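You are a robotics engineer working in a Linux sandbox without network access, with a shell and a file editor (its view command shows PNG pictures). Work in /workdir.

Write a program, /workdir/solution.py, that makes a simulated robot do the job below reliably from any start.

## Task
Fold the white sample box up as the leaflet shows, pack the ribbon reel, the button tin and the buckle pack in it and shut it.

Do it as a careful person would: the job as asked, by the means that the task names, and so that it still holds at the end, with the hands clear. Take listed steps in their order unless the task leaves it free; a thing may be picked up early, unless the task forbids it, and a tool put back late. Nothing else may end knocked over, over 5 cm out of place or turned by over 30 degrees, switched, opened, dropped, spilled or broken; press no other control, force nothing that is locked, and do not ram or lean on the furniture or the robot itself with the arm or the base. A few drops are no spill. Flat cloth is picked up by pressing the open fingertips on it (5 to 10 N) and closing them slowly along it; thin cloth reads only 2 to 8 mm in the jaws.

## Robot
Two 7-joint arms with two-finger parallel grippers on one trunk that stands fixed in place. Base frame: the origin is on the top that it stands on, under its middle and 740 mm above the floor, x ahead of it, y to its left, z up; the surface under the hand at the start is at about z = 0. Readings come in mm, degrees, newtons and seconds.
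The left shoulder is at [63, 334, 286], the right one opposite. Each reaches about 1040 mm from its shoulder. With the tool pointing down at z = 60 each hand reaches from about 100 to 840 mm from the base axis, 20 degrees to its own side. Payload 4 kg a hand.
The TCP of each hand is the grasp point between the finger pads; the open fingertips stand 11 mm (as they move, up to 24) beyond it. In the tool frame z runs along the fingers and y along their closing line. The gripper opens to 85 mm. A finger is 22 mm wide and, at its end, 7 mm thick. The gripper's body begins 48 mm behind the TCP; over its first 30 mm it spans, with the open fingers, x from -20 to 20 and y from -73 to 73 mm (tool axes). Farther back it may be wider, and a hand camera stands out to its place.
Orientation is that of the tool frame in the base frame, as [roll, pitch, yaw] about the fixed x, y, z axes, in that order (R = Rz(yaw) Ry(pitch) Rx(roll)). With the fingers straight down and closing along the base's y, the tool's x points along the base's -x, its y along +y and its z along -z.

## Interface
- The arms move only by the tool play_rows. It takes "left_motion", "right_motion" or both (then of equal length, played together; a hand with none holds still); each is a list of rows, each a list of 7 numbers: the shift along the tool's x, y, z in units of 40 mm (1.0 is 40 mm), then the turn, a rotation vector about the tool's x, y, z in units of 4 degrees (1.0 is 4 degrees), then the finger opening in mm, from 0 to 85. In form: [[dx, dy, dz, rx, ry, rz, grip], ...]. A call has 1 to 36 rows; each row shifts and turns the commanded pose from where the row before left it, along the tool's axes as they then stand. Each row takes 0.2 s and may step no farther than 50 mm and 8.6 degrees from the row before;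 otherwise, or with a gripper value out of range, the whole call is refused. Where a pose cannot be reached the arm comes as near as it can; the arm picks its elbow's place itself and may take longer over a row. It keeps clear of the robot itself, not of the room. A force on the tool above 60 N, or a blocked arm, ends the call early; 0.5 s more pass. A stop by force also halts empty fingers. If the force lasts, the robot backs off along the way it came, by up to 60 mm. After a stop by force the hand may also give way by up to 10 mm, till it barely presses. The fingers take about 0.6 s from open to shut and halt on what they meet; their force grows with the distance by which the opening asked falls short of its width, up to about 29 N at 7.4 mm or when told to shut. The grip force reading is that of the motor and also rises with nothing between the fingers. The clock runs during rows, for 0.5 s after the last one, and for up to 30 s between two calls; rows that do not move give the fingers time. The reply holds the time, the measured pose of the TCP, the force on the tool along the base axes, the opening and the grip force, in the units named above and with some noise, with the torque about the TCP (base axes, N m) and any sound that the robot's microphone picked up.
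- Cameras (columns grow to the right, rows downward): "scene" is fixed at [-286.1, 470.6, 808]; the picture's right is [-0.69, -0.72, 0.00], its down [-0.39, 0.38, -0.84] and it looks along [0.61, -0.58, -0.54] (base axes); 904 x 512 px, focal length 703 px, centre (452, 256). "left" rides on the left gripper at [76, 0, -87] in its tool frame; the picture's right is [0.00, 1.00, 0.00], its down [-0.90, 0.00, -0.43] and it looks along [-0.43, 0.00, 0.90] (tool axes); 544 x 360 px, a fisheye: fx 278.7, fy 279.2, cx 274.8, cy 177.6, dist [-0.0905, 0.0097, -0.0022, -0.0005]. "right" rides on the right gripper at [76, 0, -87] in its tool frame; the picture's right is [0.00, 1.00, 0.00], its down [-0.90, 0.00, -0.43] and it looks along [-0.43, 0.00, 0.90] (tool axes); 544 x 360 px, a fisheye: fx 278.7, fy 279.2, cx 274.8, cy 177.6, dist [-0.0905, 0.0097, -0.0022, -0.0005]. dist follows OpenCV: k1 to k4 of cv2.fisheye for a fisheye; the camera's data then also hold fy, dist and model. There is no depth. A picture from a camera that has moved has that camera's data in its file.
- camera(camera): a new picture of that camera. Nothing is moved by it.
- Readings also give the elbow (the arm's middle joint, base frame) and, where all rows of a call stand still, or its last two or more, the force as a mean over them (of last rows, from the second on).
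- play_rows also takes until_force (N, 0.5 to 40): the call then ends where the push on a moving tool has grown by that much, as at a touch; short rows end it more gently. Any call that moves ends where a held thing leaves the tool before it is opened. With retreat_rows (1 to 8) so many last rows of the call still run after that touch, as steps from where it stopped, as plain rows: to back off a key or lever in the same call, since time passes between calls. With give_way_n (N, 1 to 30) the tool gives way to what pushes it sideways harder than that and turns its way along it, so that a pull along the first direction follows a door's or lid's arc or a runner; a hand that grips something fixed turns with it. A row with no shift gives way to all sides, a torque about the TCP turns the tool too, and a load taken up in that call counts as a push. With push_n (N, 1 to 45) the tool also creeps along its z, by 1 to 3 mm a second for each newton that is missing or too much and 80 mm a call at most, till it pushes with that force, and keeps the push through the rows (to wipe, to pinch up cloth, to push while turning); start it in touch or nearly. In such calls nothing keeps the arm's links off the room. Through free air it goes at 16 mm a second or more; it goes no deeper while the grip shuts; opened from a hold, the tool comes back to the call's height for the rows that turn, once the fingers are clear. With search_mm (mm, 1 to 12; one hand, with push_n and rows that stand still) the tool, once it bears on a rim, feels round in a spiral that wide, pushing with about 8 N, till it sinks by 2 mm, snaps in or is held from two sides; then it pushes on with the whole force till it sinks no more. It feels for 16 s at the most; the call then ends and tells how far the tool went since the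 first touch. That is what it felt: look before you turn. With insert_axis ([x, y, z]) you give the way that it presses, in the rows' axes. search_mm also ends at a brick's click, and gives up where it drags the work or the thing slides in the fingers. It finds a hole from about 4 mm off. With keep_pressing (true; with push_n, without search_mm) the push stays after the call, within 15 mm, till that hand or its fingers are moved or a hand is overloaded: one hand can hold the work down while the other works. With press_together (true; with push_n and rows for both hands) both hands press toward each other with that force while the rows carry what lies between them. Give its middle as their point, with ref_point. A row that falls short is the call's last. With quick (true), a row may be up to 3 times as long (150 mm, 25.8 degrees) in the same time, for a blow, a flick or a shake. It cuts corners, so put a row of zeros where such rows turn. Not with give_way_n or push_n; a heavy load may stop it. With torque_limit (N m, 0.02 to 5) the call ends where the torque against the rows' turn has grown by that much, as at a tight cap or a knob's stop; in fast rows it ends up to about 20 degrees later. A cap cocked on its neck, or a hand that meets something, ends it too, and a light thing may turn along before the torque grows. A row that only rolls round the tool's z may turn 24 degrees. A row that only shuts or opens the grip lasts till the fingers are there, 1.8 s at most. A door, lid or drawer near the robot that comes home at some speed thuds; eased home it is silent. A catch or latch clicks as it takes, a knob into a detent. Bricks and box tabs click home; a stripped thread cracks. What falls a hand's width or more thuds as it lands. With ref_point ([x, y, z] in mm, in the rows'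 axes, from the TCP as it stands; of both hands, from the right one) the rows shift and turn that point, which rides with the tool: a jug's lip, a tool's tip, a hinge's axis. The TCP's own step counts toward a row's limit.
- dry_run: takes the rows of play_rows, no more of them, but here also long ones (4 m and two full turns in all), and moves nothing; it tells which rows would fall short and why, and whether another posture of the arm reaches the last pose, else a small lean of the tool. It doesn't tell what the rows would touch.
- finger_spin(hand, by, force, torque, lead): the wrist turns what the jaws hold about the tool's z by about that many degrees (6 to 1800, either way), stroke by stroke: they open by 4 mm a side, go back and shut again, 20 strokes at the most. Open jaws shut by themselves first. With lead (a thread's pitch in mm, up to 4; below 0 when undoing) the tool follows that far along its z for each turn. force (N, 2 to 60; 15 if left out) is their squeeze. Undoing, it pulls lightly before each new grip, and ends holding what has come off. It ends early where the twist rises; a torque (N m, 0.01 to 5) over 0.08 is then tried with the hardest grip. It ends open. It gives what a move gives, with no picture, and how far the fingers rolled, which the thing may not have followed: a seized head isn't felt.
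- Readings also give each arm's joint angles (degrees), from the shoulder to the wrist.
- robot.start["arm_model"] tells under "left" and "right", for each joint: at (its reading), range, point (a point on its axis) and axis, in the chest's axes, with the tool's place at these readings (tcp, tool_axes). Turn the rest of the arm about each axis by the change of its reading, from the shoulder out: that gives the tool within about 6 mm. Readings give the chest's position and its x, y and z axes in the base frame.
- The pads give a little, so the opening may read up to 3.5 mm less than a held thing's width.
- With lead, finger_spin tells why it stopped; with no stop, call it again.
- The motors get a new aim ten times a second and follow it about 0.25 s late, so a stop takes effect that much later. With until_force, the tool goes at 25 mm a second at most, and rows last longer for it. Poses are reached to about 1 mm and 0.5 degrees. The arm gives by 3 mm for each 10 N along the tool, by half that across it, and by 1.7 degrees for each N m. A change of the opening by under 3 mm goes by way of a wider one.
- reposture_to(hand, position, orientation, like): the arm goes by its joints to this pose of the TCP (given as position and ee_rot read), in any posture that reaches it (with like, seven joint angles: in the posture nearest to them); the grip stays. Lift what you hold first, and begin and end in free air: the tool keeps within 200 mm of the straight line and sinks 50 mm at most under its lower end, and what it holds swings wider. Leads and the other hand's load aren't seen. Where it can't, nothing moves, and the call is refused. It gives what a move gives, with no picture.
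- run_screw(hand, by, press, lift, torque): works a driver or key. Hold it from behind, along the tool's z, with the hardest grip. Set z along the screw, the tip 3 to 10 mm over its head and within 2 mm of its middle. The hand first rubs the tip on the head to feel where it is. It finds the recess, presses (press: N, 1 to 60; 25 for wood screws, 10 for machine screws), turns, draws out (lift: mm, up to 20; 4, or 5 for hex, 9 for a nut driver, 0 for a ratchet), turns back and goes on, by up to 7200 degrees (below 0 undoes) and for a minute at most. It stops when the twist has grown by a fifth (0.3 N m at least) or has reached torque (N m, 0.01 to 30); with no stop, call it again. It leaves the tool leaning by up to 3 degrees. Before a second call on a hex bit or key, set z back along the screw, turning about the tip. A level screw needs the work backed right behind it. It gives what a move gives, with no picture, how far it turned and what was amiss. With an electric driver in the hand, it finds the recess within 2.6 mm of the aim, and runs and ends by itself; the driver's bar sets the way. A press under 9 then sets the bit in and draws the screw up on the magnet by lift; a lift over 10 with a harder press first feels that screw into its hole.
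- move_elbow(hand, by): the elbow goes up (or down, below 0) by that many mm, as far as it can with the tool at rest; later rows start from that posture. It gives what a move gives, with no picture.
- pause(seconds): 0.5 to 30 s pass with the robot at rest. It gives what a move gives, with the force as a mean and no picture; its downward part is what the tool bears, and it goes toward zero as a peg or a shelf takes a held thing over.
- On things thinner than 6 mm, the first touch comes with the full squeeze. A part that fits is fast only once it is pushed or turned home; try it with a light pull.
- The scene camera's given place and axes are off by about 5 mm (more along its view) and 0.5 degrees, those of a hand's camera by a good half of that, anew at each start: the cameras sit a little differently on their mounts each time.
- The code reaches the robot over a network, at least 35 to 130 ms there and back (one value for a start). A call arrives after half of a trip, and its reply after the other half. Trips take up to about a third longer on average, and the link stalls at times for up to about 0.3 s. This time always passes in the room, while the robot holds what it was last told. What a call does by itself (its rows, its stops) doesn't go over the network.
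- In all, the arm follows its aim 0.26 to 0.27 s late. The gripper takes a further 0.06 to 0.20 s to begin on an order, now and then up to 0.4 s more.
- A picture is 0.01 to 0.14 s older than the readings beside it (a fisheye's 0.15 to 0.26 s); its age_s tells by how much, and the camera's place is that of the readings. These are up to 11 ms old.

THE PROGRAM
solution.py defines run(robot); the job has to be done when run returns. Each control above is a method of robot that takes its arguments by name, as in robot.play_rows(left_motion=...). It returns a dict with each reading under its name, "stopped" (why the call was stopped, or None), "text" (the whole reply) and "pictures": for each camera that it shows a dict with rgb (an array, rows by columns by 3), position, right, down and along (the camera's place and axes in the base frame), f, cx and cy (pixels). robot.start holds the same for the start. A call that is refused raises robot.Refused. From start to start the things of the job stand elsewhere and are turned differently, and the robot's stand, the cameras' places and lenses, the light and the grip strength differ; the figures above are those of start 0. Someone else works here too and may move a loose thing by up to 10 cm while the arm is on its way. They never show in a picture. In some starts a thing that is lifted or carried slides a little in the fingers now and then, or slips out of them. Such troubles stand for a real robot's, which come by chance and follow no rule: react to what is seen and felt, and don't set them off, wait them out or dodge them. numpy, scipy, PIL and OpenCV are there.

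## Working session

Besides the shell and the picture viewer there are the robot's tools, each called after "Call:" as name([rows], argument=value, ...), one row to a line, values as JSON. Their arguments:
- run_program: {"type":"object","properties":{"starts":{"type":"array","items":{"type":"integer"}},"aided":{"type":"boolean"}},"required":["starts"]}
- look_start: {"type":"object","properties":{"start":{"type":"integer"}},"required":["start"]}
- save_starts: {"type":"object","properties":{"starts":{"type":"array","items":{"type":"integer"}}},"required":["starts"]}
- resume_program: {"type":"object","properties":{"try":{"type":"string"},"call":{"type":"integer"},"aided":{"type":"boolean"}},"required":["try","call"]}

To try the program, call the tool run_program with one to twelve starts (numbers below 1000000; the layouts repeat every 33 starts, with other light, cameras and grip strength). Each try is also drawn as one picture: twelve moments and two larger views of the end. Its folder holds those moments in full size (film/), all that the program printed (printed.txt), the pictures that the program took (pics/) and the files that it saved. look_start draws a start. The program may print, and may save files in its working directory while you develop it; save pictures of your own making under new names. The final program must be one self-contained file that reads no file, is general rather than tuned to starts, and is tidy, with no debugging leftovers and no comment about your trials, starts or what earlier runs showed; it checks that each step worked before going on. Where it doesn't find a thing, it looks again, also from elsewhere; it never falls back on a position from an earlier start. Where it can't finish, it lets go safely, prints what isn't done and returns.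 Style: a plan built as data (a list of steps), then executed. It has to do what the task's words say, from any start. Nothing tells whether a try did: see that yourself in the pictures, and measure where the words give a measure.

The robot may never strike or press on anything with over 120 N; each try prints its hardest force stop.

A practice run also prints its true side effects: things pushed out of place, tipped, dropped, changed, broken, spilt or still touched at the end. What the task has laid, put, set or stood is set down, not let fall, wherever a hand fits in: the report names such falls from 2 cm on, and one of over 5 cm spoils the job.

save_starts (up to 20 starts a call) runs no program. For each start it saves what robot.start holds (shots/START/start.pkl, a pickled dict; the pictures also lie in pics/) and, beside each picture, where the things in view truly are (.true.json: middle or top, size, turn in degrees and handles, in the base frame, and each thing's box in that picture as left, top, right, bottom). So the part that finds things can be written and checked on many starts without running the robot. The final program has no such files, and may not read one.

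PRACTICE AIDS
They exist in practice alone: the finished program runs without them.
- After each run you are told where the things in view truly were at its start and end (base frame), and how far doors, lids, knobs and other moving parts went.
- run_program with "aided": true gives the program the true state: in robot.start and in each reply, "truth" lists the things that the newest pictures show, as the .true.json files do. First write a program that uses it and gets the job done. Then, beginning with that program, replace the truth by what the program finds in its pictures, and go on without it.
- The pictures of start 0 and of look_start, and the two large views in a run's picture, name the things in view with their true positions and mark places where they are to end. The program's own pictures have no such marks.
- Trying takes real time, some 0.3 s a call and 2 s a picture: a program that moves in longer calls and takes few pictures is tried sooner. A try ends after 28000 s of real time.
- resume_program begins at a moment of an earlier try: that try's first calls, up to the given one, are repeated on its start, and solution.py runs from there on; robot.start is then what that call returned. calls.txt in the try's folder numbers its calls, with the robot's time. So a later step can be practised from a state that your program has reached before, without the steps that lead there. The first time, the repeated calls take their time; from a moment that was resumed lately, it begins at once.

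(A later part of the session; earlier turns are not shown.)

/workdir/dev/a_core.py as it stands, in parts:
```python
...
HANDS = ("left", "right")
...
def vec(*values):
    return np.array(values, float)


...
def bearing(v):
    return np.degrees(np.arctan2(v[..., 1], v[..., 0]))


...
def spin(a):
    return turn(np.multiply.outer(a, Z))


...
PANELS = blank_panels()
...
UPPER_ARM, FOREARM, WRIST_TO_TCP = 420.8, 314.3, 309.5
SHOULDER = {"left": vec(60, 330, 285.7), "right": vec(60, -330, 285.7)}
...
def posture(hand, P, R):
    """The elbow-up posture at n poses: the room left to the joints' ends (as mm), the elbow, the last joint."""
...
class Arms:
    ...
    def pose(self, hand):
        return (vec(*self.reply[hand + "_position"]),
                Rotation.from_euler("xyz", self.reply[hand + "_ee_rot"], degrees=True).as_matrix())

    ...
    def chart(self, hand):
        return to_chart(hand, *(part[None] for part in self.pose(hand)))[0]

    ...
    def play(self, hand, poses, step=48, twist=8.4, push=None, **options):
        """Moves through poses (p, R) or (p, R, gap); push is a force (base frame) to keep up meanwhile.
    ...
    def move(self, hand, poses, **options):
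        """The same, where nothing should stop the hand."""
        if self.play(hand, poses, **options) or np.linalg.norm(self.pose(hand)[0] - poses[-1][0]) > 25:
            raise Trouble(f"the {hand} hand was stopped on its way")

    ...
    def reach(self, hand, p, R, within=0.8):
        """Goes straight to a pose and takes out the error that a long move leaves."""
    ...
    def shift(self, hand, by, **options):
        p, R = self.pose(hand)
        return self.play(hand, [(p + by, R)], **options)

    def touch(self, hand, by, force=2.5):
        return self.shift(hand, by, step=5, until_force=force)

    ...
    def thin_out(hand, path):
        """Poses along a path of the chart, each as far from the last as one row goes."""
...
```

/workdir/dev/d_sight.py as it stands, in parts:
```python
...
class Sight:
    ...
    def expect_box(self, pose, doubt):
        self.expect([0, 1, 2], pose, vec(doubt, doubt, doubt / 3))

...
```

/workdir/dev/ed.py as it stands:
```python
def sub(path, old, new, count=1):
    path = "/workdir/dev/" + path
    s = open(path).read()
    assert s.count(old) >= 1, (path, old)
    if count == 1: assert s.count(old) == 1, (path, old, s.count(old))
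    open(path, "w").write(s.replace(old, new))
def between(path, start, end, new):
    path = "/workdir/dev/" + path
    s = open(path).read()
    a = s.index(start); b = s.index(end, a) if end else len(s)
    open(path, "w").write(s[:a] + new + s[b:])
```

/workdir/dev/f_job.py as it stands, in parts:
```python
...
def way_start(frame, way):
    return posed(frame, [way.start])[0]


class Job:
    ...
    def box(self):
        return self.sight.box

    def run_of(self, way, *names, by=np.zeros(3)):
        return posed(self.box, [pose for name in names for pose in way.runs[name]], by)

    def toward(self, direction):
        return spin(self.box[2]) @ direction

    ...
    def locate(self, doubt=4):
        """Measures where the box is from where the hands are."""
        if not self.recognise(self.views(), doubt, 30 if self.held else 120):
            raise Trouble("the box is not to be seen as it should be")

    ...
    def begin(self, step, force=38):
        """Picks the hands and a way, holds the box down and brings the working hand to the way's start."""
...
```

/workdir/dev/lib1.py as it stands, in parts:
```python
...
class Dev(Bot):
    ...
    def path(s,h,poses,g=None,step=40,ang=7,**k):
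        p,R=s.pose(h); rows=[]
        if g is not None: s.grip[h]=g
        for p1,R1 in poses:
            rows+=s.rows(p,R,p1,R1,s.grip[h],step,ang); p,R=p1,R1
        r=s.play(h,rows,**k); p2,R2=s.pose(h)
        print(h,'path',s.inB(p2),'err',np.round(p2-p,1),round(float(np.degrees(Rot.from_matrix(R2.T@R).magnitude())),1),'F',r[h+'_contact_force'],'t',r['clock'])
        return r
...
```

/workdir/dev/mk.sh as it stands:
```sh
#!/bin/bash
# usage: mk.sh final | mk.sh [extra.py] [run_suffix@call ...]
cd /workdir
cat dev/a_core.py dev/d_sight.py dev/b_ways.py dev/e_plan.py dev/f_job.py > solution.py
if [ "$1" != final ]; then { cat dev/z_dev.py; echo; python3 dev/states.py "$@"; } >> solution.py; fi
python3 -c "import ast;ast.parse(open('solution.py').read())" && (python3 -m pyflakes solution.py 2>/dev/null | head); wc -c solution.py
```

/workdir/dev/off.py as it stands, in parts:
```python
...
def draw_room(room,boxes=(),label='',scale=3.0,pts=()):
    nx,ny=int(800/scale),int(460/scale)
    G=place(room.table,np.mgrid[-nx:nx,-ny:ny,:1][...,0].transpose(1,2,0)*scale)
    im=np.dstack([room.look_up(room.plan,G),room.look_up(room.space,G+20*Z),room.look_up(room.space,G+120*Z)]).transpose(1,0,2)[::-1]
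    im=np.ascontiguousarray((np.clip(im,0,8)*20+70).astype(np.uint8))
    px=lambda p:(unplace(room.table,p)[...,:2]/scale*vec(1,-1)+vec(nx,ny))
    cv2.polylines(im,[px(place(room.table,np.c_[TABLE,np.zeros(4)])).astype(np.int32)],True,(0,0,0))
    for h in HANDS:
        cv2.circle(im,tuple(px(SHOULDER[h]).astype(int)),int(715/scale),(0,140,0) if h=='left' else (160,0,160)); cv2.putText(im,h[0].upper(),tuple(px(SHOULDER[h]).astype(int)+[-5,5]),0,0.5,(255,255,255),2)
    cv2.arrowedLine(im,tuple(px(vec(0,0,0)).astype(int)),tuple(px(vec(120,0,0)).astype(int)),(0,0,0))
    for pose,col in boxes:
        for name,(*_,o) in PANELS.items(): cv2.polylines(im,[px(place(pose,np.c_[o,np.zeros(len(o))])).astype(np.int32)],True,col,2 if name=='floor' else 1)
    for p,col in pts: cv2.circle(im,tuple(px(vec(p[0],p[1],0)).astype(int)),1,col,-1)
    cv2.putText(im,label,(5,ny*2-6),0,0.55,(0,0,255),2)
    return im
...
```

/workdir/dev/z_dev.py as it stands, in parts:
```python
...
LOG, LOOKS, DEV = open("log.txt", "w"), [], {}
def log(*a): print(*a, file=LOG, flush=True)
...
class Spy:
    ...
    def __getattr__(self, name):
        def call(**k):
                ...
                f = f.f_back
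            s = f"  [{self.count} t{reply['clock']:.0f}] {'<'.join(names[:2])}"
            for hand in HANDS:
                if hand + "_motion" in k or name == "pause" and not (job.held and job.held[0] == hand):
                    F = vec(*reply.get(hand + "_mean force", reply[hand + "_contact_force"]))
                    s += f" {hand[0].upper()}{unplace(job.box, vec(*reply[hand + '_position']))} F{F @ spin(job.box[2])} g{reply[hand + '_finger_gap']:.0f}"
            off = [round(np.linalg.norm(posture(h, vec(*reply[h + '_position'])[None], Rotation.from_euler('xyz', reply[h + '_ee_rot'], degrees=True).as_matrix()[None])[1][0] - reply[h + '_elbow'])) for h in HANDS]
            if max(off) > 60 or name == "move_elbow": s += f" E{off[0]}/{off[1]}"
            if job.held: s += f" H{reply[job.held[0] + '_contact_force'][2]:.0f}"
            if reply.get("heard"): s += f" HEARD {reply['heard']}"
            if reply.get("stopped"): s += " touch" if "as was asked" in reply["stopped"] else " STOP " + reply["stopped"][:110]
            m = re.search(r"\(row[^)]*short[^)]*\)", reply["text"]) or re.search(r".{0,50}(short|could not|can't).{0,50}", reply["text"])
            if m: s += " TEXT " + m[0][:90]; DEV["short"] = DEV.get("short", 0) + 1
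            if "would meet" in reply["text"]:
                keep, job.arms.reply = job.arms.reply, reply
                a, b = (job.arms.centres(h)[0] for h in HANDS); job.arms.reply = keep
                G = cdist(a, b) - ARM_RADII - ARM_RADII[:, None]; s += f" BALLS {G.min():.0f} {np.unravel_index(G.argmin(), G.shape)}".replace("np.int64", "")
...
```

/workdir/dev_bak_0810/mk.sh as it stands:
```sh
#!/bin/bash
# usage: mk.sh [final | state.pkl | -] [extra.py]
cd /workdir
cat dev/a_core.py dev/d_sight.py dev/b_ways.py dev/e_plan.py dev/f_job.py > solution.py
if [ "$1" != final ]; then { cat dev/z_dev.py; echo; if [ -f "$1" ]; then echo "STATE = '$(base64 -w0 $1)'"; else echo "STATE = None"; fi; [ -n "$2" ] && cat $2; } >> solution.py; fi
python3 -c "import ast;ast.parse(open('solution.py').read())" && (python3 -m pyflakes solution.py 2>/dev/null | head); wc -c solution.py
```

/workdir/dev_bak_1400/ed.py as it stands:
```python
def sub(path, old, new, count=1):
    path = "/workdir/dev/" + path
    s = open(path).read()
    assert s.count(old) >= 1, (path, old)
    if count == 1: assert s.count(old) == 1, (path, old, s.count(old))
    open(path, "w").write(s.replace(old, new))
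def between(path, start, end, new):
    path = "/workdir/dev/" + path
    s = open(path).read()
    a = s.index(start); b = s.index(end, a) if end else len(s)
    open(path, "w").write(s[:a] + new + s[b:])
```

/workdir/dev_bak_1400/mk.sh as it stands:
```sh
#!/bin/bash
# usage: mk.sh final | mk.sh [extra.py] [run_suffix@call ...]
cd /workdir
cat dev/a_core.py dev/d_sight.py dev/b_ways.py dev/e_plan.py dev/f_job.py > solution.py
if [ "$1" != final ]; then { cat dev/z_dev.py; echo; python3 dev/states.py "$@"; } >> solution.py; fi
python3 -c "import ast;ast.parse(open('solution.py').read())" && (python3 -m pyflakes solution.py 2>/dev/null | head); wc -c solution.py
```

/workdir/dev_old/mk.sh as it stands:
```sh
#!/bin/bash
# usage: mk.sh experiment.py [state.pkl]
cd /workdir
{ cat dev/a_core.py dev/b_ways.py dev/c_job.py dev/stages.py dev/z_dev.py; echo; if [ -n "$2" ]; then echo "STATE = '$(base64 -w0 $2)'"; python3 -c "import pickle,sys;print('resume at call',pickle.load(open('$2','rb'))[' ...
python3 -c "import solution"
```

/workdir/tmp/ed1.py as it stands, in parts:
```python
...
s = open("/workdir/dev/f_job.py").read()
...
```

```bash
cd /workdir; cat tmp/folds.py; sed -n '333,351p;538,560p' runs/070_start55/log.txt | cut -c1-170; grep -c "at its end" runs/06[5-9]*/log.txt runs/07*/log.txt
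```

```text
import re, sys, glob
for d in sorted(glob.glob(f"/workdir/runs/{sys.argv[1]}_start*")):
    text = open(d + "/log.txt").read()
    for part in re.split(r"^== ", text, flags=re.M):
        if part.startswith("fold"):
            name = part.split(" at ")[0][6:]
            L = [l for l in part.splitlines() if "lift_edge<fold" in l and "reach" not in l or "pause<fold" in l or "] move<fold" in l or "] fold" in l]
            lifts = [l for l in part.splitlines() if "move<lift_edge" in l]
            pre = [l for l in part.splitlines() if "] lift_edge<fold" in l]
            def short(l): 
                m = re.search(r"([LR])\[([^\]]*)\] F\[([^\]]*)\].*?(H\d+)? ?(\|.*)", l)
                p, F = ([round(float(x)) for x in m[k].split()] for k in (2, 3))
                return f"{p} F{F} {m[4] or ''}{m[5][:22]}".replace(", ", ",")
            over = [l for l in part.splitlines() if "] move<fold" in l]
            ok = "!!" not in part
            if lifts and (not ok or len(sys.argv) > 2): print(d[-2:], name[:7], "ok " if ok else "BAD", short(pre[-1]), "->", short(lifts[0]), "->", over and over[0].split("|")[1][:20])
== fold: right wing at call 377, box [ 287.  -304.3  189.1]
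  [378 t551] go<hover R[118.9 230.6 136. ] F[-0.2  0.2  1. ] g60 H28 | 
  fit@381 share 0.76 n249 moved[ 0.1 -0.2 -0.1] sd[0.6 0.5 0.2] ERR[ 1.1  0.6 -0.1] 
  [383 t553] move<begin R[119.1 230.1  47. ] F[-0.4 -0.8  0.4] g60 H27 | 
  [384 t554] move<reach R[112.4 231.5  26.3] F[-1.1 -0.1 -0.2] g60 H29 | 
  [385 t555] move<reach R[113.4 230.6  24.5] F[-0.6  1.1 -0.1] g60 H28 | 
  [386 t556] touch<lift_edge R[114.3 231.6  21.5] F[-0.   0.6  0.5] g60 H28 touch | 
  [387 t557] lift_edge<fold R[105.4 231.7  20.8] F[7.7 0.8 4.7] g62 H28 | 
  [388 t558] lift_edge<fold R[104.2 231.9  20.7] F[12.7  0.9  3.4] g62 H27 | 
  [389 t559] move<lift_edge R[ 81.6 231.8  55. ] F[-0.5 -0.   0.2] g60 H28 | rw=2
  [390 t562] pause<fold R[ 81.8 231.7  54.8] F[ 0.1 -0.   0.1] g60 H28 | 
  [391 t563] move<fold R[ 97.9 231.   65.7] F[ 0.6 -0.1  0.6] g60 H28 | 
  [392 t564] move<fold R[114.5 230.8  25.4] F[ 1.  -0.7  0.4] g60 H27 | 
  [393 t567] move<fold R[ 46.6 231.8  33. ] F[0.4 0.3 0.8] g36 H27 | 
  [394 t568] move<fold R[ 47.  230.8  34.7] F[ 0.2 -0.8 -0.1] g36 H27 | 
  [395 t573] pause<let_set R[ 46.9 231.1  34.9] F[0.1 0.  0. ] g36 H28 | 
  [396 t574] move<let_set R[ 88.4 231.1  87.2] F[-0.9 -1.2  0.6] g36 H27 | 
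  favours -0.73
!! fold: Trouble the right wing has not stayed where it should
== fold: right wing at call 597, box [ 282.5 -278.3  191.2]
  [598 t859] park<make_room R[-199.1  174.6  390.2] F[-0.6  0.1 -0.7] g36 | 
  [599 t862] go<hover L[-18.1 138.  120.9] F[ 0.2 -0.2 -0.5] g0 E105/23 | 
  [600 t865] raise_elbow<go E16/23 | 
  fit@603 share 0.87 n300 moved[ 2.   0.  -0.3] sd[0.7 0.7 0.2] ERR[ 0.5  0.8 -0.1] 
  [604 t867] move<come_down L[-18.  137.3  61.1] F[-0.2 -0.5 -0.6] g0 | 
  [605 t868] move<reach L[ -8.2 157.7  42.7] F[ 0.  -0.4  0. ] g0 | 
  [606 t869] touch<come_down L[ -7.3 158.   28.3] F[-0.4 -0.2  1.2] g0 touch | 
  [607 t871] stay<hold L[ -8.2 161.7  26.7] F[ 1.2 -5.4 14.3] g0 H22 |  box[ 286. -282. -169.]
  [608 t872] hold<begin L[ -8.3 161.9  26.6] F[ 0.9 -1.7 26.7] g0 H27 | 
  [609 t874] go<hover R[119.2 256.1 136.2] F[0.1 0.1 0.3] g60 H35 | 
  fit@612 share 0.67 n269 moved[ 1.8 -4.   0.3] sd[0.6 0.6 0.2] ERR[0.3 0.8 0.2] 
  search moved [ 1.8 -6.2 -0.2]
  fit@612 share 0.62 n270 moved[0.4 1.8 0.3] sd[0.5 0.6 0.1] ERR[0.6 0.3 0.1] 
  search moved [-0.8 -6.5  0.5]
  fit@612 share 0.62 n270 moved[ 2.6  2.3 -0.2] sd[0.5 0.6 0.2] ERR[0.3 0.6 0.2] 
  [614 t877] move<begin R[118.7 256.3  46.9] F[ 0.4 -0.1 -0.5] g60 H36 | 
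  [615 t878] move<reach R[112.8 255.4  24.4] F[-0.5 -0.2 -0.3] g60 H36 | 
  [616 t879] move<reach R[113.5 256.7  25. ] F[ 0.7 -0.  -0.2] g60 H36 | 
  [617 t880] touch<lift_edge R[112.8 256.2  21.6] F[ 0.5  0.2 -1.1] g60 H35 touch | 
  [618 t881] lift_edge<fold R[104.8 256.9  20.8] F[10.4  2.1  2.6] g62 H36 | 
  [619 t882] lift_edge<fold R[104.  257.2  20.7] F[12.7  2.1  3.8] g62 H35 | 
  [620 t884] move<lift_edge R[ 83.  256.5  53.4] F[ 0.2  0.2 -0.1] g61 H38 | rw=4
runs/065_start36/log.txt:0
runs/066_start50/log.txt:0
runs/067_start50/log.txt:0
runs/068_start33/log.txt:0
runs/068_start34/log.txt:0
runs/068_start36/log.txt:0
runs/068_start38/log.txt:0
runs/068_start47/log.txt:0
runs/068_start49/log.txt:0
runs/068_start50/log.txt:0
runs/068_start55/log.txt:0
runs/069_start33/log.txt:0
runs/069_start36/log.txt:0
runs/069_start47/log.txt:0
runs/069_start49/log.txt:0
runs/070_start33/log.txt:0
runs/070_start36/log.txt:0
runs/070_start49/log.txt:0
runs/070_start55/log.txt:14
runs/071_start36/log.txt:0
runs/072_start36/log.txt:0
```

```bash
cd /workdir; sed -n '560,574p' runs/070_start55/log.txt | cut -c1-170; for r in 068 069 070; do python3 tmp/folds.py $r all; done | cut -c1-150 | grep -E "wing|w " | head -60
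```

```text
  [620 t884] move<lift_edge R[ 83.  256.5  53.4] F[ 0.2  0.2 -0.1] g61 H38 | rw=4
  [621 t887] pause<fold R[ 83.  256.5  53.4] F[ 0.1 -0.1  0.1] g61 H37 | 
  [622 t888] move<fold R[ 99.3 256.2  67.7] F[ 0.6 -0.  -0.1] g61 H37 | 
  [623 t889] move<fold R[113.7 255.6  22.9] F[-0.4 -0.3  0.4] g61 H37 | 
  [624 t892] move<fold R[ 47.2 257.7  36.8] F[ 1.3 -0.1  5.4] g36 H36 | rw=160
  [625 t893] move<fold R[ 46.9 257.5  35.4] F[0.1 3.  3.9] g36 H37 | rw=164
  [626 t898] pause<let_set R[ 46.9 257.2  35.1] F[0.4 2.4 4.4] g36 H38 | 
  [627 t900] move<let_set R[ 88.4 253.4  86.2] F[-0.1  0.6 -0.3] g36 H38 | rw=96
  favours 0.88
  fit@630 share 0.62 n276 moved[ 1.6 -1.2  0.8] sd[0.7 0.9 0.2] ERR[0.9 0.6 0. ] 
  search moved [-1.9 -4.1  1.8]
  fit@630 share 0.64 n277 moved[ 2.7  2.4 -0.5] sd[0.7 0.9 0.2] ERR[0.1 0.  0.5] 
  search moved [-0.5 -4.   1.3]
  fit@630 share 0.65 n277 moved[ 1.4  2.3 -0.1] sd[0.7 0.9 0.2] ERR[0.2 0.1 0.4] 
== swing up: back at call 630, box [ 287.9 -283.4  192. ]
33 right w ok  [105,256,20] F[12,0,6] H37|  -> [92,257,50] F[12,1,5] H37| rw=43 ->  rw=169
34 right w ok  [105,254,21] F[13,1,4] H36|  -> [93,255,49] F[12,1,4] H36| rw=41 ->  rw=169
36 right w ok  [98,258,20] F[12,2,2] H28|  -> [85,259,49] F[10,2,3] H27| rw=41 ->  rw=169
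38 right w ok  [101,256,20] F[12,3,2] H37|  -> [88,256,50] F[12,3,3] H36| rw=42 ->  rw=172
47 right w BAD [102,258,20] F[12,0,3] H35|  -> [82,257,49] F[0,0,0] H39|  ->  
50 right w BAD [104,257,20] F[12,3,2] H37|  -> [92,258,48] F[12,3,4] H37| rw=40 ->  rw=9
50 right w ok  [103,257,21] F[14,2,3] H37|  -> [86,258,49] F[7,1,3] H38| rw=57 ->  rw=169
55 right w ok  [105,254,21] F[12,1,2] H38|  -> [91,256,51] F[10,1,4] H37| rw=44 ->  rw=170
33 right w ok  [105,257,20] F[12,0,4] H36|  -> [86,257,56] F[9,0,6] H37| rw=54 ->  rw=27
36 right w ok  [99,258,20] F[12,2,2] H27|  -> [81,258,54] F[8,2,4] H28| rw=51 ->  rw=25
47 right w ok  [104,257,20] F[14,0,3] H38|  -> [84,257,56] F[11,-3,8] H39| rw=56 ->  rw=28
49 right w ok  [105,256,21] F[12,1,2] H37|  -> [86,258,55] F[10,1,3] H39| rw=52 ->  rw=25
33 right w ok  [104,257,20] F[12,1,2] H36|  -> [85,256,56] F[10,0,7] H37| rw=55 ->  rw=27
36 right w ok  [101,257,20] F[13,0,2] H37|  -> [83,258,55] F[10,2,5] H36| rw=52 ->  rw=26
49 right w ok  [104,257,20] F[13,0,4] H38|  -> [86,258,55] F[11,4,7] H38| rw=53 ->  rw=26
55 right w BAD [100,258,21] F[13,3,3] H27|  -> [78,257,53] F[0,0,0] H27|  ->  
55 right w BAD [104,232,21] F[13,1,3] H27|  -> [82,232,55] F[0,0,0] H28| rw=2 ->  
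55 right w BAD [104,256,21] F[12,2,4] H36|  -> [82,255,53] F[-1,-1,-1] H38|  ->  
55 right w BAD [102,259,21] F[12,3,5] H28|  -> [80,258,53] F[0,0,0] H27|  ->  
55 right w BAD [105,231,21] F[12,1,2] H37|  -> [84,232,55] F[0,1,0] H35|  ->  
55 right w ok  [104,257,21] F[13,2,4] H35|  -> [83,256,53] F[0,0,0] H38| rw=4 ->  
```

```bash
cd /workdir; cat dev/states.py; cat tmp/exp36.py | head -40; python3 - <<'E'
import sys; sys.path.insert(0,'/workdir/dev')
from ed import *
sub('/workdir/dev/z_dev.py', '''            if job.held: s += f" H{''', '''            for h in HANDS:
                if h + "_motion" in k or k.get("hand") == h:
                    q = vec(*reply[h + "_joint angles"]); az = bearing(vec(*reply[h + "_elbow"]) - SHOULDER[h])
                    if q[1] < 8 or abs(q[2]) > 40 or DEV.get("joints"): s += f" J{np.round(q).astype(int)}"
            if job.held: s += f" H{''')
E
cat > tmp/exp37.py <<'E'
def run(robot):
    spy = Spy(robot); DEV.update(spy=spy, troubles=[], err=[0], slides=0, joints=1)
    job = DEV["job"] = Job(spy); arms = job.arms
    def goto(hand, *c):
        arms.play(hand, arms.thin_out(hand, [arms.chart(hand), vec(*c)]))
        log("   chart", arms.chart(hand), "nominal j2", 90 - np.degrees(np.arcsin((posture(hand, *(x[None] for x in arms.pose(hand)))[1][0][2] - 285.7) / UPPER_ARM)))
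    def like(hand):
        p, R = arms.pose(hand); _, e, roll = posture(hand, p[None], R[None]); c = arms.chart(hand)
        log("   want az", c[0], "roll", roll)
    goto("right", -100, 420, 700, 0, 0, arms.chart("right")[5])
    r0 = arms.chart("left")[5]
    for r, z in ((500, 650), (420, 650), (340, 640)):
        log("== swing", r, z)
        goto("left", -60, r, z, 0, 0, 0); arms.call("move_elbow", hand="left", by=400); like("left")
        goto("left", 60, r, z, 0, 0, 0); like("left")
        arms.call("move_elbow", hand="left", by=400)
        goto("left", 60, 340, 560, 0, 0, 0)
        arms.call("move_elbow", hand="left", by=400); like("left")
        q = spy_q = arms.reply["left_joint angles"]
    log("== reposture")
    goto("left", 30, 310, 690, 0, 0, 0)
    q = list(arms.reply["left_joint angles"]); q[0], q[1], q[2], q[4] = -30, abs(q[1]), 0, 0
    try:
        arms.call("reposture_to", hand="left", position=arms.reply["left_position"], orientation=arms.reply["left_ee_rot"], like=q)
        log(arms.reply["text"][:300])
    except robot.Refused as e: log("refused", e)
    goto("left", 30, 450, 650, 0, 0, 0)
    goto("right", -60, 450, 650, 0, 0, 40)
    arms.call("move_elbow", hand="right", by=400); like("right")
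E
dev/mk.sh tmp/exp37.py
```

```text
import sys, glob, base64
S, extra = {}, ""
for a in sys.argv[1:]:
    if a.endswith(".py"): extra += open(a).read()
    elif "@" in a:
        suf, c = a.split("@"); d = sorted(glob.glob(f"/workdir/runs/*{suf}"))[-1]
        t = [float(l.split()[1]) for l in open(d + "/calls.txt") if l.split()[0] == c][0]
        S[t] = base64.b64encode(open(f"{d}/state{int(c):04d}.pkl", "rb").read()).decode()
print("STATE =", repr(S)); print(extra)

def run(robot):
    arms = Arms(robot); arms.gap.update(left=0.0, right=0.0)
    box = BOX; hand = HAND
    p, R = arms.pose(hand)
    ways = push_ways()
    way = min(ways, key=lambda w: np.linalg.norm(posed(box, [w.start])[0][0] - p) + angle_between(posed(box, [w.start])[0][1], R) + LEAN * abs(w.runs["up"][-1][1][1, 2] + sin(WANT)))
    print("lean", np.degrees(np.arcsin(-way.runs["up"][-1][1][1, 2])).round(), "xaxis", way.runs["up"][-1][1][:, 0])
    T = {}
    def tell(tag):
        r = arms.reply
        T.update({t["name"].replace("white sample box", "").strip(): t for t in r.get("truth") or []})
        print(tag, unplace(box, vec(*r[hand + "_position"])).round(), (arms.force(hand) @ spin(box[2])).round(), (arms.force(other(hand)) @ spin(box[2])).round(),
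              [round(T[n]["now"]) for n in ("back wall", "lid", "lid flap") if n in T], unplace(box, vec(*T[""]["centre"]))[:2].round() if "" in T else "", (r["stopped"] or "")[:30])
    run = posed(box, way.runs["near"] + way.runs["up"])
    for k, (a, b) in enumerate(zip(CUTS, CUTS[1:])):
        stop = arms.play(hand, run[a:b], step=25); tell(b - 1)
        if stop: break
BOX, HAND, LEAN, WANT = vec(255.7, 232.6, -24.5), "left", 1, 40
CUTS = [0, 2, 8, 9, 10, 11, 12, 13, 14, 15, 18]
107836 solution.pyTraceback (most recent call last):
  File "<stdin>", line 3, in <module>
  File "/workdir/dev/ed.py", line 3, in sub
    s = open(path).read()
        ~~~~^^^^^^
FileNotFoundError: [Errno 2] No such file or directory: '/workdir/dev//workdir/dev/z_dev.py'
```

Call:
run_program(starts=[33], aided=true)

```text
start 33: the program ran to its end; ended at 54 s after 24 calls; force stops 0; side effects: none; picture: runs/073_start33/film.png
truly, at the start (base frame, mm): white sample box middle [462.0, -267.0, 2.0], turned 12.0 degrees; ribbon reel middle [793.0, -621.0, 19.0], turned 44.0 degrees; white sample box inside top [461.0, -265.0, 3.0], turned 12.0 degrees; button tin middle [735.0, -559.0, 18.0], turned 44.0 degrees; buckle pack middle [667.0, -488.0, 18.0], turned 44.0 degrees; sample box leaflet middle [281.0, -534.0, 133.0], turned 152.0 degrees; white sample box left front ear middle [366.0, -402.0, 2.0], turned to -0.0 degrees (shut 90.0, open 0.0); white sample box left side middle [342.0, -292.0, 2.0], turned to 0.0 degrees (shut 90.0, open 0.0); white sample box right lid wing middle [525.0, -26.0, 2.0], turned to 0.0 degrees (shut 90.0, open 0.0); white sample box wall top middle [491.0, -405.0, 2.0], turned to -0.0 degrees (shut 90.0, open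 0.0); white sample box inner wall middle [497.0, -433.0, 2.0], turned to -0.0 degrees (shut 90.0, open 0.0); white sample box front wall middle [485.0, -377.0, 2.0], turned to -0.0 degrees (shut 90.0, open 0.0); white sample box right back ear middle [558.0, -132.0, 2.0], turned to 0.0 degrees (shut 90.0, open 0.0); white sample box lid middle [416.0, -52.0, 2.0], turned to -0.0 degrees (shut 90.0, open 0.0); white sample box lid flap middle [395.0, 48.0, 2.0], turned to 0.0 degrees (shut 90.0, open 0.0); white sample box back wall middle [438.0, -157.0, 2.0], turned to -0.0 degrees (shut 90.0, open 0.0)
truly, at the end (base frame, mm): white sample box middle [462.0, -267.0, 2.0], turned 12.0 degrees; ribbon reel middle [793.0, -621.0, 19.0], turned 44.0 degrees; white sample box inside top [461.0, -265.0, 3.0], turned 12.0 degrees; button tin middle [735.0, -559.0, 18.0], turned 44.0 degrees; buckle pack middle [667.0, -488.0, 18.0], turned 44.0 degrees; sample box leaflet middle [281.0, -534.0, 133.0], turned 152.0 degrees; teal t-shirt middle [549.0, -871.0, 36.0]; sample basket middle [552.0, -862.0, 30.0], turned 135.0 degrees
truly, parts that move: white sample box left front ear turns from 90 (shut) to 0 (open) degrees: -0 at the start, -0 to -0 on the way, -0 at the end; white sample box left side turns from 90 (shut) to 0 (open) degrees: 0 at the start, 0 to 0 on the way, 0 at the end; white sample box right lid wing turns from 90 (shut) to 0 (open) degrees: 0 at the start, 0 to 0 on the way, 0 at the end; white sample box wall top turns from 90 (shut) to 0 (open) degrees: -0 at the start, -0 to -0 on the way, -0 at the end; white sample box inner wall turns from 90 (shut) to 0 (open) degrees: -0 at the start, -0 to -0 on the way, -0 at the end; white sample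 box front wall turns from 90 (shut) to 0 (open) degrees: -0 at the start, -0 to -0 on the way, -0 at the end; white sample box right back ear turns from 90 (shut) to 0 (open) degrees: 0 at the start, 0 to 0 on the way, 0 at the end; white sample box lid turns from 90 (shut) to 0 (open) degrees: -0 at the start, -0 to -0 on the way, -0 at the end
```

```bash
cd /workdir; sed -E 's/ F\[[^]]*\]//; s/ +/ /g' runs/073_start33/log.txt | cut -c1-260
```

```text
 [1 t2] goto<run R[ 161.7 -689.7 352.1] g84 STOP stopped in row 10 (right hand): the arm was blocked (forearm on something outside); the commanded pose is now | box[ 462. -267. 12.]
 chart [ -77.5 376. 660.9 0.5 -4. -155.1] nominal j2 8.7898384338028
== swing 500 650
 [2 t6] goto<run L[ 309.7 -101.7 341.3] g85 | 
 chart [-60. 497.6 650.8 -0.2 -0.1 -0.2] nominal j2 25.872141314006683
 [3 t7] run<<module> E21/22 | 
 want az -59.976361764872216 roll [-0.3]
 [4 t13] goto<run L[306.3 761.9 339.3] g85 E99/22 | 
 chart [ 60.2 497.7 648.8 0.1 -0.1 0.1] nominal j2 25.90101635403464
 want az 60.242958796379895 roll [0.1]
 [5 t14] run<<module> E53/22 | 
 [6 t16] goto<run L[230.1 624.2 250.6] g85 | 
 chart [ 59.8 339.8 560.1 0. -0.2 0.4] nominal j2 8.1332866204921
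 [7 t17] run<<module> E26/22 | 
 want az 59.80227749368322 roll [0.5]
== swing 420 650
 [8 t21] goto<run L[268.1 -34.3 341.5] g85 | 
 chart [-60.4 419.6 651. 0. -0.2 0.3] nominal j2 14.870443106485624
 [9 t22] run<<module> E42/22 | 
 want az -60.33735680536455 roll [0.3]
 [10 t27] goto<run L[270.4 694.3 339.3] g85 | 
 chart [ 60.1 421.2 648.8 0.1 0.1 -0.4] nominal j2 15.140127209159317
 want az 60.064690023688286 roll [-0.4]
 [11 t28] run<<module> E33/22 | 
 [12 t29] goto<run L[230.9 624. 249.6] g85 | 
 chart [ 59.7 338.4 559.1 -0.3 -0.1 0.6] nominal j2 8.020121488334155
 [13 t30] run<<module> E17/22 | 
 want az 59.734450034219954 roll [0.6]
== swing 340 640
 [14 t34] goto<run L[228.3 35.8 331.4] g85 | 
 chart [-60.3 337.9 640.9 -0.2 -0.1 0.4] nominal j2 4.122758151275065
 [15 t35] run<<module> E22/22 | 
 want az -60.17097499738039 roll [0.4]
 [16 t39] goto<run L[233.2 623.7 332.8] g85 | 
 chart [ 59.4 341. 642.3 0. -0.1 0.2] nominal j2 4.5015071615111
 want az 59.38063671659435 roll [0.2]
 [17 t40] run<<module> E8/22 | 
 [18 t41] goto<run L[229.7 625.5 249.7] g85 | 
 chart [ 60. 341.3 559.2 0.1 -0.2 0. ] nominal j2 8.379027328871928
 [19 t42] run<<module> E21/22 | 
 want az 59.88991494974862 roll [0.2]
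== reposture
 [20 t43] goto<run L[327. 486.7 382.2] g85 | 
 chart [ 30.4 309. 691.7 -0.1 0. -0.2] nominal j2 0.6680401328673895
 [21 t45] run<<module> | 
clock: 44.7
left_position: [327.0, 486.9, 382.0]
left_ee_rot: [179.9, -0.1, 30.3]
left_contact_force: [0.6, -0.4, -0.4]
left_moment: [-0.02, -0.01, 0.02]
left_finger_gap: 85.0
left_grip_force: 0.0
left_joint angles: [-17.5, -1.0, 13.0, 93.7, 0.2, 87.2, 0.2]
left_elbow: [50.9, 335.0, 708.1]
right_pos
 [22 t46] goto<run L[450.3 555.2 341.1] g85 | 
 chart [ 30.1 450.6 650.6 -0. 0.1 0.1] nominal j2 19.14507086145788
 [23 t53] goto<run R[ 282.7 -721.5 340.4] g85 | 
 chart [-60.5 451.5 649.9 0.2 -0.2 40.5] nominal j2 19.27378493015415
 [24 t54] run<<module> E18/16 | 
 want az -60.55723275773916 roll [40.5]
```

```bash
cd /workdir; python3 - <<'E'
import sys; sys.path.insert(0,'/workdir/dev')
from ed import *
sub('z_dev.py', '''            if job.held: s += f" H{''', '''            for h in HANDS:
                if h + "_motion" in k or k.get("hand") == h:
                    q = vec(*reply[h + "_joint angles"])
                    if q[1] < 3 or abs(q[2]) > 45 or DEV.get("joints"): s += f" J{np.round(q).astype(int)}"
            if job.held: s += f" H{''')
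E
sed -i 's/goto("right", -100, 420, 700, 0, 0, arms.chart("right")\[5\])/goto("right", -45, 420, 700, 0, 0, arms.chart("right")[5])/; s/goto("right", -60, 450, 650, 0, 0, 40)/goto("right", -20, 450, 650, 0, 0, 40)/; s/((500, 650), (420, 650), (340, 640))/((500, 650), (420, 650), (380, 610), (340, 640), (300, 700))/' tmp/exp37.py; dev/mk.sh tmp/exp37.py
```

```text
108113 solution.py
```

Call:
run_program(starts=[33])

```text
start 33: the program ran to its end; ended at 77 s after 36 calls; force stops 0; side effects: none; picture: runs/074_start33/film.png
truly, at the start (base frame, mm): white sample box middle [462.0, -267.0, 2.0], turned 12.0 degrees; ribbon reel middle [793.0, -621.0, 19.0], turned 44.0 degrees; white sample box inside top [461.0, -265.0, 3.0], turned 12.0 degrees; button tin middle [735.0, -559.0, 18.0], turned 44.0 degrees; buckle pack middle [667.0, -488.0, 18.0], turned 44.0 degrees; sample box leaflet middle [281.0, -534.0, 133.0], turned 152.0 degrees; white sample box left front ear middle [366.0, -402.0, 2.0], turned to -0.0 degrees (shut 90.0, open 0.0); white sample box left side middle [342.0, -292.0, 2.0], turned to 0.0 degrees (shut 90.0, open 0.0); white sample box right lid wing middle [525.0, -26.0, 2.0], turned to 0.0 degrees (shut 90.0, open 0.0); white sample box wall top middle [491.0, -405.0, 2.0], turned to -0.0 degrees (shut 90.0, open 0.0); white sample box inner wall middle [497.0, -433.0, 2.0], turned to -0.0 degrees (shut 90.0, open 0.0); white sample box front wall middle [485.0, -377.0, 2.0], turned to -0.0 degrees (shut 90.0, open 0.0); white sample box right back ear middle [558.0, -132.0, 2.0], turned to 0.0 degrees (shut 90.0, open 0.0); white sample box lid middle [416.0, -52.0, 2.0], turned to -0.0 degrees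 (shut 90.0, open 0.0); white sample box lid flap middle [395.0, 48.0, 2.0], turned to 0.0 degrees (shut 90.0, open 0.0); white sample box back wall middle [438.0, -157.0, 2.0], turned to -0.0 degrees (shut 90.0, open 0.0)
truly, at the end (base frame, mm): white sample box middle [462.0, -267.0, 2.0], turned 12.0 degrees; ribbon reel middle [793.0, -621.0, 19.0], turned 44.0 degrees; white sample box inside top [461.0, -265.0, 3.0], turned 12.0 degrees; button tin middle [735.0, -559.0, 18.0], turned 44.0 degrees; buckle pack middle [667.0, -488.0, 18.0], turned 44.0 degrees; sample box leaflet middle [281.0, -534.0, 133.0], turned 152.0 degrees; white sample box inner wall middle [497.0, -433.0, 2.0], turned to -0.0 degrees (shut 90.0, open 0.0); white sample box wall top middle [491.0, -405.0, 2.0], turned to -0.0 degrees (shut 90.0, open 0.0); white sample box front wall middle [485.0, -377.0, 2.0], turned to -0.0 degrees (shut 90.0, open 0.0); white sample box left front ear middle [366.0, -402.0, 2.0], turned to -0.0 degrees (shut 90.0, open 0.0); white sample box right front ear middle [604.0, -352.0, 2.0], turned to -0.0 degrees (shut 90.0, open 0.0); white sample box left side middle [342.0, -292.0, 2.0], turned to 0.0 degrees (shut 90.0, open 0.0); trimmings board middle [728.0, -552.0, 5.0], turned 44.0 degrees; white sample box right side middle [581.0, -241.0, 2.0], turned to 0.0 degrees (shut 90.0, open 0.0)
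truly, parts that move: white sample box left front ear turns from 90 (shut) to 0 (open) degrees: -0 at the start, -0 to -0 on the way, -0 at the end; white sample box left side turns from 90 (shut) to 0 (open) degrees: 0 at the start, 0 to 0 on the way, 0 at the end; white sample box right lid wing turns from 90 (shut) to 0 (open) degrees: 0 at the start, 0 to 0 on the way, 0 at the end; white sample box wall top turns from 90 (shut) to 0 (open) degrees: -0 at the start, -0 to -0 on the way, -0 at the end; white sample box inner wall turns from 90 (shut) to 0 (open) degrees: -0 at the start, -0 to -0 on the way, -0 at the end; white sample box front wall turns from 90 (shut) to 0 (open) degrees: -0 at the start, -0 to -0 on the way, -0 at the end; white sample box right back ear turns from 90 (shut) to 0 (open) degrees: 0 at the start, 0 to 0 on the way, 0 at the end; white sample box lid turns from 90 (shut) to 0 (open) degrees: -0 at the start, -0 to -0 on the way, -0 at the end
```

```bash
cd /workdir; sed -E 's/ F\[[^]]*\]//; s/ +/ /g; s/ [LR]\[[^]]*\] g85//' runs/074_start33/log.txt | grep -v "want az" | cut -c1-160
```

```text
 [1 t2] goto<run J[ -38 14 10 75 -2 91 -149] | 
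 chart [ -45.3 418.9 698.9 0. -0.1 -152. ] nominal j2 14.395235150499218
== swing 500 650
 [2 t5] goto<run J[69 26 16 67 -7 88 5] | 
 chart [-60. 499.2 649.6 -0.1 -0.1 0.1] nominal j2 26.105723163995812
 [3 t6] run<<module> E22/7 J[69 26 16 67 -7 88 6] | 
 [4 t12] goto<run E102/6 J[-32 31 53 68 -25 92 19] | 
 chart [ 60.2 498.5 649.3 0.1 0.2 0.1] nominal j2 26.00936881785907
 [5 t13] run<<module> E53/6 J[-42 27 31 68 -14 89 11] | 
 [6 t15] goto<run J[-33 8 31 110 -5 63 7] | 
 chart [ 60.2 338.5 560.2 -0.1 0.1 -0.5] nominal j2 7.9596874473553925
 [7 t16] run<<module> E24/6 J[-33 8 31 110 -5 63 7] | 
== swing 420 650
 [8 t20] goto<run J[ 43 17 -24 82 7 83 -7] | 
 chart [-60. 422.4 648.5 0.2 -0.3 0.2] nominal j2 15.299934897614278
 [9 t21] run<<module> E40/6 J[ 42 17 -24 82 7 83 -7] | 
 [10 t26] goto<run J[-40 16 27 84 -7 82 8] | 
 chart [ 59.9 421.2 648. 0. 0.1 -0.2] nominal j2 15.149836335738385
 [11 t27] run<<module> E32/7 J[-40 16 27 84 -7 82 8] | 
 [12 t28] goto<run J[-37 8 27 110 -4 63 5] | 
 chart [ 59.8 339. 560. -0.1 -0. 0.3] nominal j2 8.025918329532544
 [13 t29] run<<module> E19/7 J[-37 8 27 110 -4 63 5] | 
== swing 380 610
 [14 t33] goto<run J[ 36 13 -29 95 6 74 -6] | 
 chart [-59.7 379.6 611.9 -0.1 0.1 -0.4] nominal j2 10.637617957756248
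 [15 t34] run<<module> E44/7 J[ 36 13 -29 95 6 74 -6] | 
 [16 t38] goto<run J[-38 11 27 97 -5 74 6] | 
 chart [ 60.2 377.5 610.5 -0.3 0.1 -0.2] nominal j2 10.417836385681198
 [17 t39] run<<module> E26/7 J[-38 11 27 97 -5 74 6] | 
 [18 t40] goto<run J[-37 8 26 109 -4 63 5] | 
 chart [ 59.8 340.8 559.8 0.1 -0.2 0.3] nominal j2 8.281871192905797
 [19 t41] run<<module> E17/7 J[-37 8 26 109 -4 63 5] | 
== swing 340 640
 [20 t45] goto<run J[ 31 6 -32 97 3 78 -3] | 
 chart [-60.5 336.4 641.5 -0.3 -0.1 0.3] nominal j2 3.9048261739673507
 [21 t46] run<<module> E25/6 J[ 31 6 -32 97 3 78 -3] | 
 [22 t50] goto<run J[-34 4 28 98 -2 78 2] | 
 chart [ 59.6 339.2 642.3 -0.2 -0.3 0.3] nominal j2 4.26830411601604
 [23 t51] run<<module> E8/6 J[-34 4 28 98 -2 78 2] | 
 [24 t52] goto<run J[-36 8 28 109 -4 63 6] | 
 chart [ 60.3 340.9 560.3 0. 0.1 -0.4] nominal j2 8.254461627333768
 [25 t53] run<<module> E22/6 J[-36 8 28 109 -4 63 6] | 
== swing 300 700
 [26 t56] goto<run J[ 28 -2 -30 92 -1 89 2] | 
 chart [-59.9 299. 700. -0.2 0.1 -0.3] nominal j2 2.079979886507644
 [27 t57] run<<module> E2/6 J[ 28 -2 -30 92 -1 89 2] | 
 [28 t61] goto<run J[-29 -3 29 94 2 89 -2] | 
 chart [ 60.3 299.1 703. 0. -0. 0.1] nominal j2 2.061407434454466
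 [29 t62] run<<module> E17/6 J[-29 -3 29 94 2 89 -2] | 
 [30 t64] goto<run J[-32 8 32 110 -5 63 6] | 
 chart [ 59.7 339.9 559.8 0. -0.1 0.6] nominal j2 8.156946935061782
 [31 t64] run<<module> E25/6 J[-32 8 32 110 -5 63 6] | 
== reposture
 [32 t66] goto<run J[-14 -1 16 94 0 87 0] | 
 chart [ 30.3 308. 689.9 -0.1 0.2 -0.5] nominal j2 0.8038308216006413
 [33 t68] run<<module> J[-14 -1 16 94 0 87 0] | 
clock: 67.6
left_position: [326.9, 484.7, 380.4]
left_ee_rot: [179.8, 0.0, 29.9]
left_contact_force: [-0.5, 0.1, 0.0]
left_moment: [-0.04, 0.0, 0.0]
left_finger_gap: 85.0
left_grip_force: 0.0
left_joint angles: [-14.2, -1.2, 16.0, 94.2, 0.1, 86.9, 0.3]
left_elbow: [54.6, 335.3, 707.7]
right_position
 [34 t69] goto<run J[-18 19 18 77 -6 84 6] | 
 chart [ 30.2 451.3 649.7 0.2 0.2 -0.3] nominal j2 19.259983542715005
 [35 t76] goto<run E23/64 J[-42 22 -33 76 12 85 30] | 
 chart [-20. 450.4 650.4 -0.1 -0.1 40.2] nominal j2 19.11398437869869
 [36 t77] run<<module> E23/36 J[-32 20 -18 76 6 84 35] | 
```

```bash
cd /workdir; cat > tmp/exp38.py <<'E'
def fold(self, step):
    arms = self.arms
    hand, way = self.begin(step)
    inward = self.toward(-PANELS[step.name][2])
    for force, cut, stp in TRIALS:
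        log("== trial", force, cut, stp)
        arms.move(hand, [way_start(self.box, way)])
        arms.reach(hand, *self.run_of(way, "near")[-1][:2])
        arms.touch(hand, -7 * Z, 2)
        arms.shift(hand, 12 * inward - 1.2 * Z, step=5)
        for _ in range(5):
            felt = arms.force(hand)
            missing = force + felt @ inward
            if missing < 2.5 and felt[2] > 1.5:
                break
            arms.shift(hand, min(missing / 2, 5) * inward + np.clip(felt[2] - 4, -3, 6) / 3.3 * Z)
        log("   R in box", (spin(-self.box[2]) @ arms.pose(hand)[1] * 100).ravel())
        off = arms.pose(hand)[0] - self.run_of(way, "lift")[0][0]
        run = self.run_of(way, "lift", by=off + 1.5 * Z)
        if cut:
            p0 = arms.pose(hand)[0]
            for k in range(1, 5):
                arms.shift(hand, (run[1][0] - p0) / 4, step=stp)
        else:
            arms.move(hand, run[1:2], step=stp)
        if arms.force(hand) @ inward < -4:
            log("   HELD"); arms.move(hand, [(run[0][0] - 1.5 * Z - 8 * inward, *run[0][1:])])
        else:
            log("   LOST"); arms.move(hand, [(run[1][0] - 12 * inward + 10 * Z, *run[0][1:])])
        self.locate()
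    raise SystemExit
TRIALS = [(14, 1, 48), (14, 0, 48), (14, 0, 2), (19, 0, 48)]
Job.fold = fold
E
dev/mk.sh tmp/exp38.py 070_start55@273; ls runs/070_start55/state02*; grep -n "293" runs/070_start55/calls.txt | head -2; sed -n '242,262p' runs/070_start55/log.txt | cut -c1-120
```

```text
220392 solution.py
runs/070_start55/state0218.pkl
runs/070_start55/state0254.pkl
runs/070_start55/state0273.pkl
293:293 453.9 s camera
== slide left [  0.  -83.2  52. ] [ 243.4 -117.4   52.7]->[ 283.4 -297.4  187.7] (28)
  [274 t429] let_go<slide L[46.4 57.7 49.9] F[ 0.8 -0.  -0.1] g0 E55/72 | 
  [275 t430] let_go<slide L[47.5 62.5 72.4] F[-0.3 -0.1  0.3] g0 E61/72 | 
  [276 t432] park<make_room R[-168.9 -346.   300.9] F[0.7 0.4 0.4] g0 E62/76 | 
  [277 t435] go<hover L[  0.3 -82.3 193.3] F[-0.1  0.6  0.6] g30 E38/76 | 
  [278 t436] move<reach L[ -0.1 -83.4 198.5] F[-0.1  0.6  0.3] g30 E35/77 | 
  likeliest {} true {'front': 89}
  fit@281 share 0.74 n389 moved[-2.3  0.7 -0.2] sd[0.6 0.7 0.2] ERR[ 0.1 -0.6  0.5] 
  [282 t438] move<reach L[ -1.8 -82.4 107.5] F[ 0.7 -1.   0.4] g30 E38/77 | 
  [283 t439] move<reach L[  0.4 -83.6 106.9] F[-0.   0.7 -0.2] g30 E35/77 | 
  [284 t442] slide<next_step L[  2.9 -82.9  52.5] F[-0.4  0.6 -0.3] g30 E38/77 | 
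  [285 t443] close<slide L[  2.9 -82.8  52.3] F[ 0.  -0.   0.2] g10 E38/77 | 
  [286 t446] slide<next_step L[   5.8 -126.3   52. ] F[-1.   0.3  1.7] g10 E6/77 |  box[ 262. -202.   97.]
  [287 t448] slide<next_step L[ 40.3 -77.6  52. ] F[0.3 0.5 5.7] g10 E36/77 |  box[ 285. -218.  143.]
  [288 t450] slide<next_step L[ 9.9  5.8 51.8] F[ 0.1 -1.8  5.6] g10 E70/77 |  box[ 286. -297. -172.]
  [289 t452] set_gap<slide L[  0.7 -83.   51.6] F[ 0.  -0.2  0.2] g30 E69/77 | 
  [290 t453] slide<next_step L[  1.3 -82.7 108.7] F[-0.  -0.2  0.7] g30 E63/77 | 
  likeliest {} true {'front': 89}
  fit@293 share 0.89 n398 moved[ 2.1  0.  -0. ] sd[0.7 0.5 0.1] ERR[ 0.5 -0.1 -0.4] 
== fold: right wing at call 293, box [ 285.5 -297.1  187.6]
  [294 t456] go<hover L[ -2.1 133.8 123.5] F[ 0.1  1.  -1.1] g0 E54/73 | 
```

```bash
cd /workdir; cat >> tmp/exp38.py <<'E'
def next_step(self, todo):
    self.sight.expect_box(vec(285.5, -297.1, 187.6), 3); self.held = None; self.arms.gap["left"] = 30.0
    return [s for s in todo if s.name == "right wing"][0]
Job.next_step = next_step
E
dev/mk.sh tmp/exp38.py 070_start55@273
```

```text
220607 solution.py
```

Call:
resume_program(try="070_start55", call=293, aided=true)

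```text
start 55: the program ran to its end; ended at 517 s after 71 calls; force stops 0; side effects: trim box lid is still touched; picture: runs/075_start55/film.png
truly, at the start (base frame, mm): white sample box middle [120.0, 161.0, 2.0], turned 176.0 degrees; ribbon reel middle [213.0, 630.0, 19.0], turned -165.0 degrees; white sample box inside top [120.0, 159.0, 3.0], turned 176.0 degrees; button tin middle [235.0, 547.0, 18.0], turned -165.0 degrees; buckle pack middle [261.0, 453.0, 18.0], turned -165.0 degrees; sample box leaflet middle [502.0, 124.0, 133.0], turned -110.0 degrees; teal t-shirt middle [528.0, 604.0, 36.0]; sample basket middle [520.0, 600.0, 30.0], turned -90.0 degrees; white sample box left back ear middle [235.0, 42.0, 2.0], turned to 0.0 degrees (shut 90.0, open 0.0); white sample box left side middle [242.0, 154.0, 2.0], turned to 0.0 degrees (shut 90.0, open 0.0); white sample box left lid wing middle [218.0, -68.0, 2.0], turned to 0.0 degrees (shut 90.0, open 0.0); white sample box left front ear middle [249.0, 266.0, 2.0], turned to -0.0 degrees (shut 90.0, open 0.0); white sample box back wall middle [113.0, 49.0, 2.0], turned to -0.0 degrees (shut 90.0, open 0.0); white sample box lid middle [107.0, -58.0, 2.0], turned to 0.0 degrees (shut 90.0, open 0.0); trimmings board middle [238.0, 538.0, 5.0], turned -165.0 degrees; white sample box front wall middle [127.0, 273.0, 2.0], turned to -0.0 degrees (shut 90.0, open 0.0)
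truly, at the end (base frame, mm): white sample box middle [287.0, -306.0, 2.0], turned -168.0 degrees; ribbon reel middle [213.0, 630.0, 19.0], turned -165.0 degrees; buckle pack middle [261.0, 453.0, 18.0], turned -165.0 degrees; white sample box right lid wing middle [223.0, -547.0, 2.0], turned to 0.3 degrees (shut 90.0, open 0.0); white sample box back wall middle [310.0, -416.0, 1.0], turned to -0.1 degrees (shut 90.0, open 0.0); white sample box lid middle [331.0, -521.0, 1.0], turned to 0.1 degrees (shut 90.0, open 0.0); white sample box right back ear middle [238.0, -406.0, 27.0], turned to 81.4 degrees (shut 90.0, open 0.0); white sample box left back ear middle [371.0, -377.0, 27.0], turned to 82.9 degrees (shut 90.0, open 0.0); white sample box lid flap middle [352.0, -621.0, 2.0], turned to 0.0 degrees (shut 90.0, open 0.0); white sample box left lid wing middle [442.0, -501.0, 2.0], turned to 0.3 degrees (shut 90.0, open 0.0); white sample box left side middle [381.0, -287.0, 27.0], turned to 90.0 degrees (shut 90.0, open 0.0); white sample box right side middle [192.0, -326.0, 27.0], turned to 90.0 degrees (shut 90.0, open 0.0); checked neckerchief middle [542.0, -419.0, 21.0]; white sample box wall top middle [269.0, -225.0, 53.0], turned to 90.5 degrees (shut 90.0, open 0.0); white sample box front wall middle [269.0, -221.0, 27.0], turned to 89.4 degrees (shut 90.0, open 0.0)
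truly, parts that move: white sample box left back ear turns from 90 (shut) to 0 (open) degrees: 0 at the start, -73.5 to 147 on the way, 82.9 at the end; white sample box left side turns from 90 (shut) to 0 (open) degrees: 0 at the start, 0 to 159.5 on the way, 90 at the end; white sample box left lid wing turns from 90 (shut) to 0 (open) degrees: 0 at the start, 0 to 0.3 on the way, 0.3 at the end; white sample box left front ear turns from 90 (shut) to 0 (open) degrees: -0 at the start, -73.5 to 144.3 on the way, 89.6 at the end; white sample box back wall turns from 90 (shut) to 0 (open) degrees: -0 at the start, -0.1 to 0.4 on the way, -0.1 at the end; white sample box lid turns from 90 (shut) to 0 (open) degrees: 0 at the start, -0.5 to 0.1 on the way, 0.1 at the end; white sample box front wall turns from 90 (shut) to 0 (open) degrees: -0 at the start, -0 to 90.4 on the way, 89.4 at the end; white sample box wall top turns from 90 (shut) to 0 (open) degrees: -0 at the start, -0 to 97.6 on the way, 90.5 at the end
calls 344 t516 cpu7 slides 0 maxerr 0.7 short 0
```

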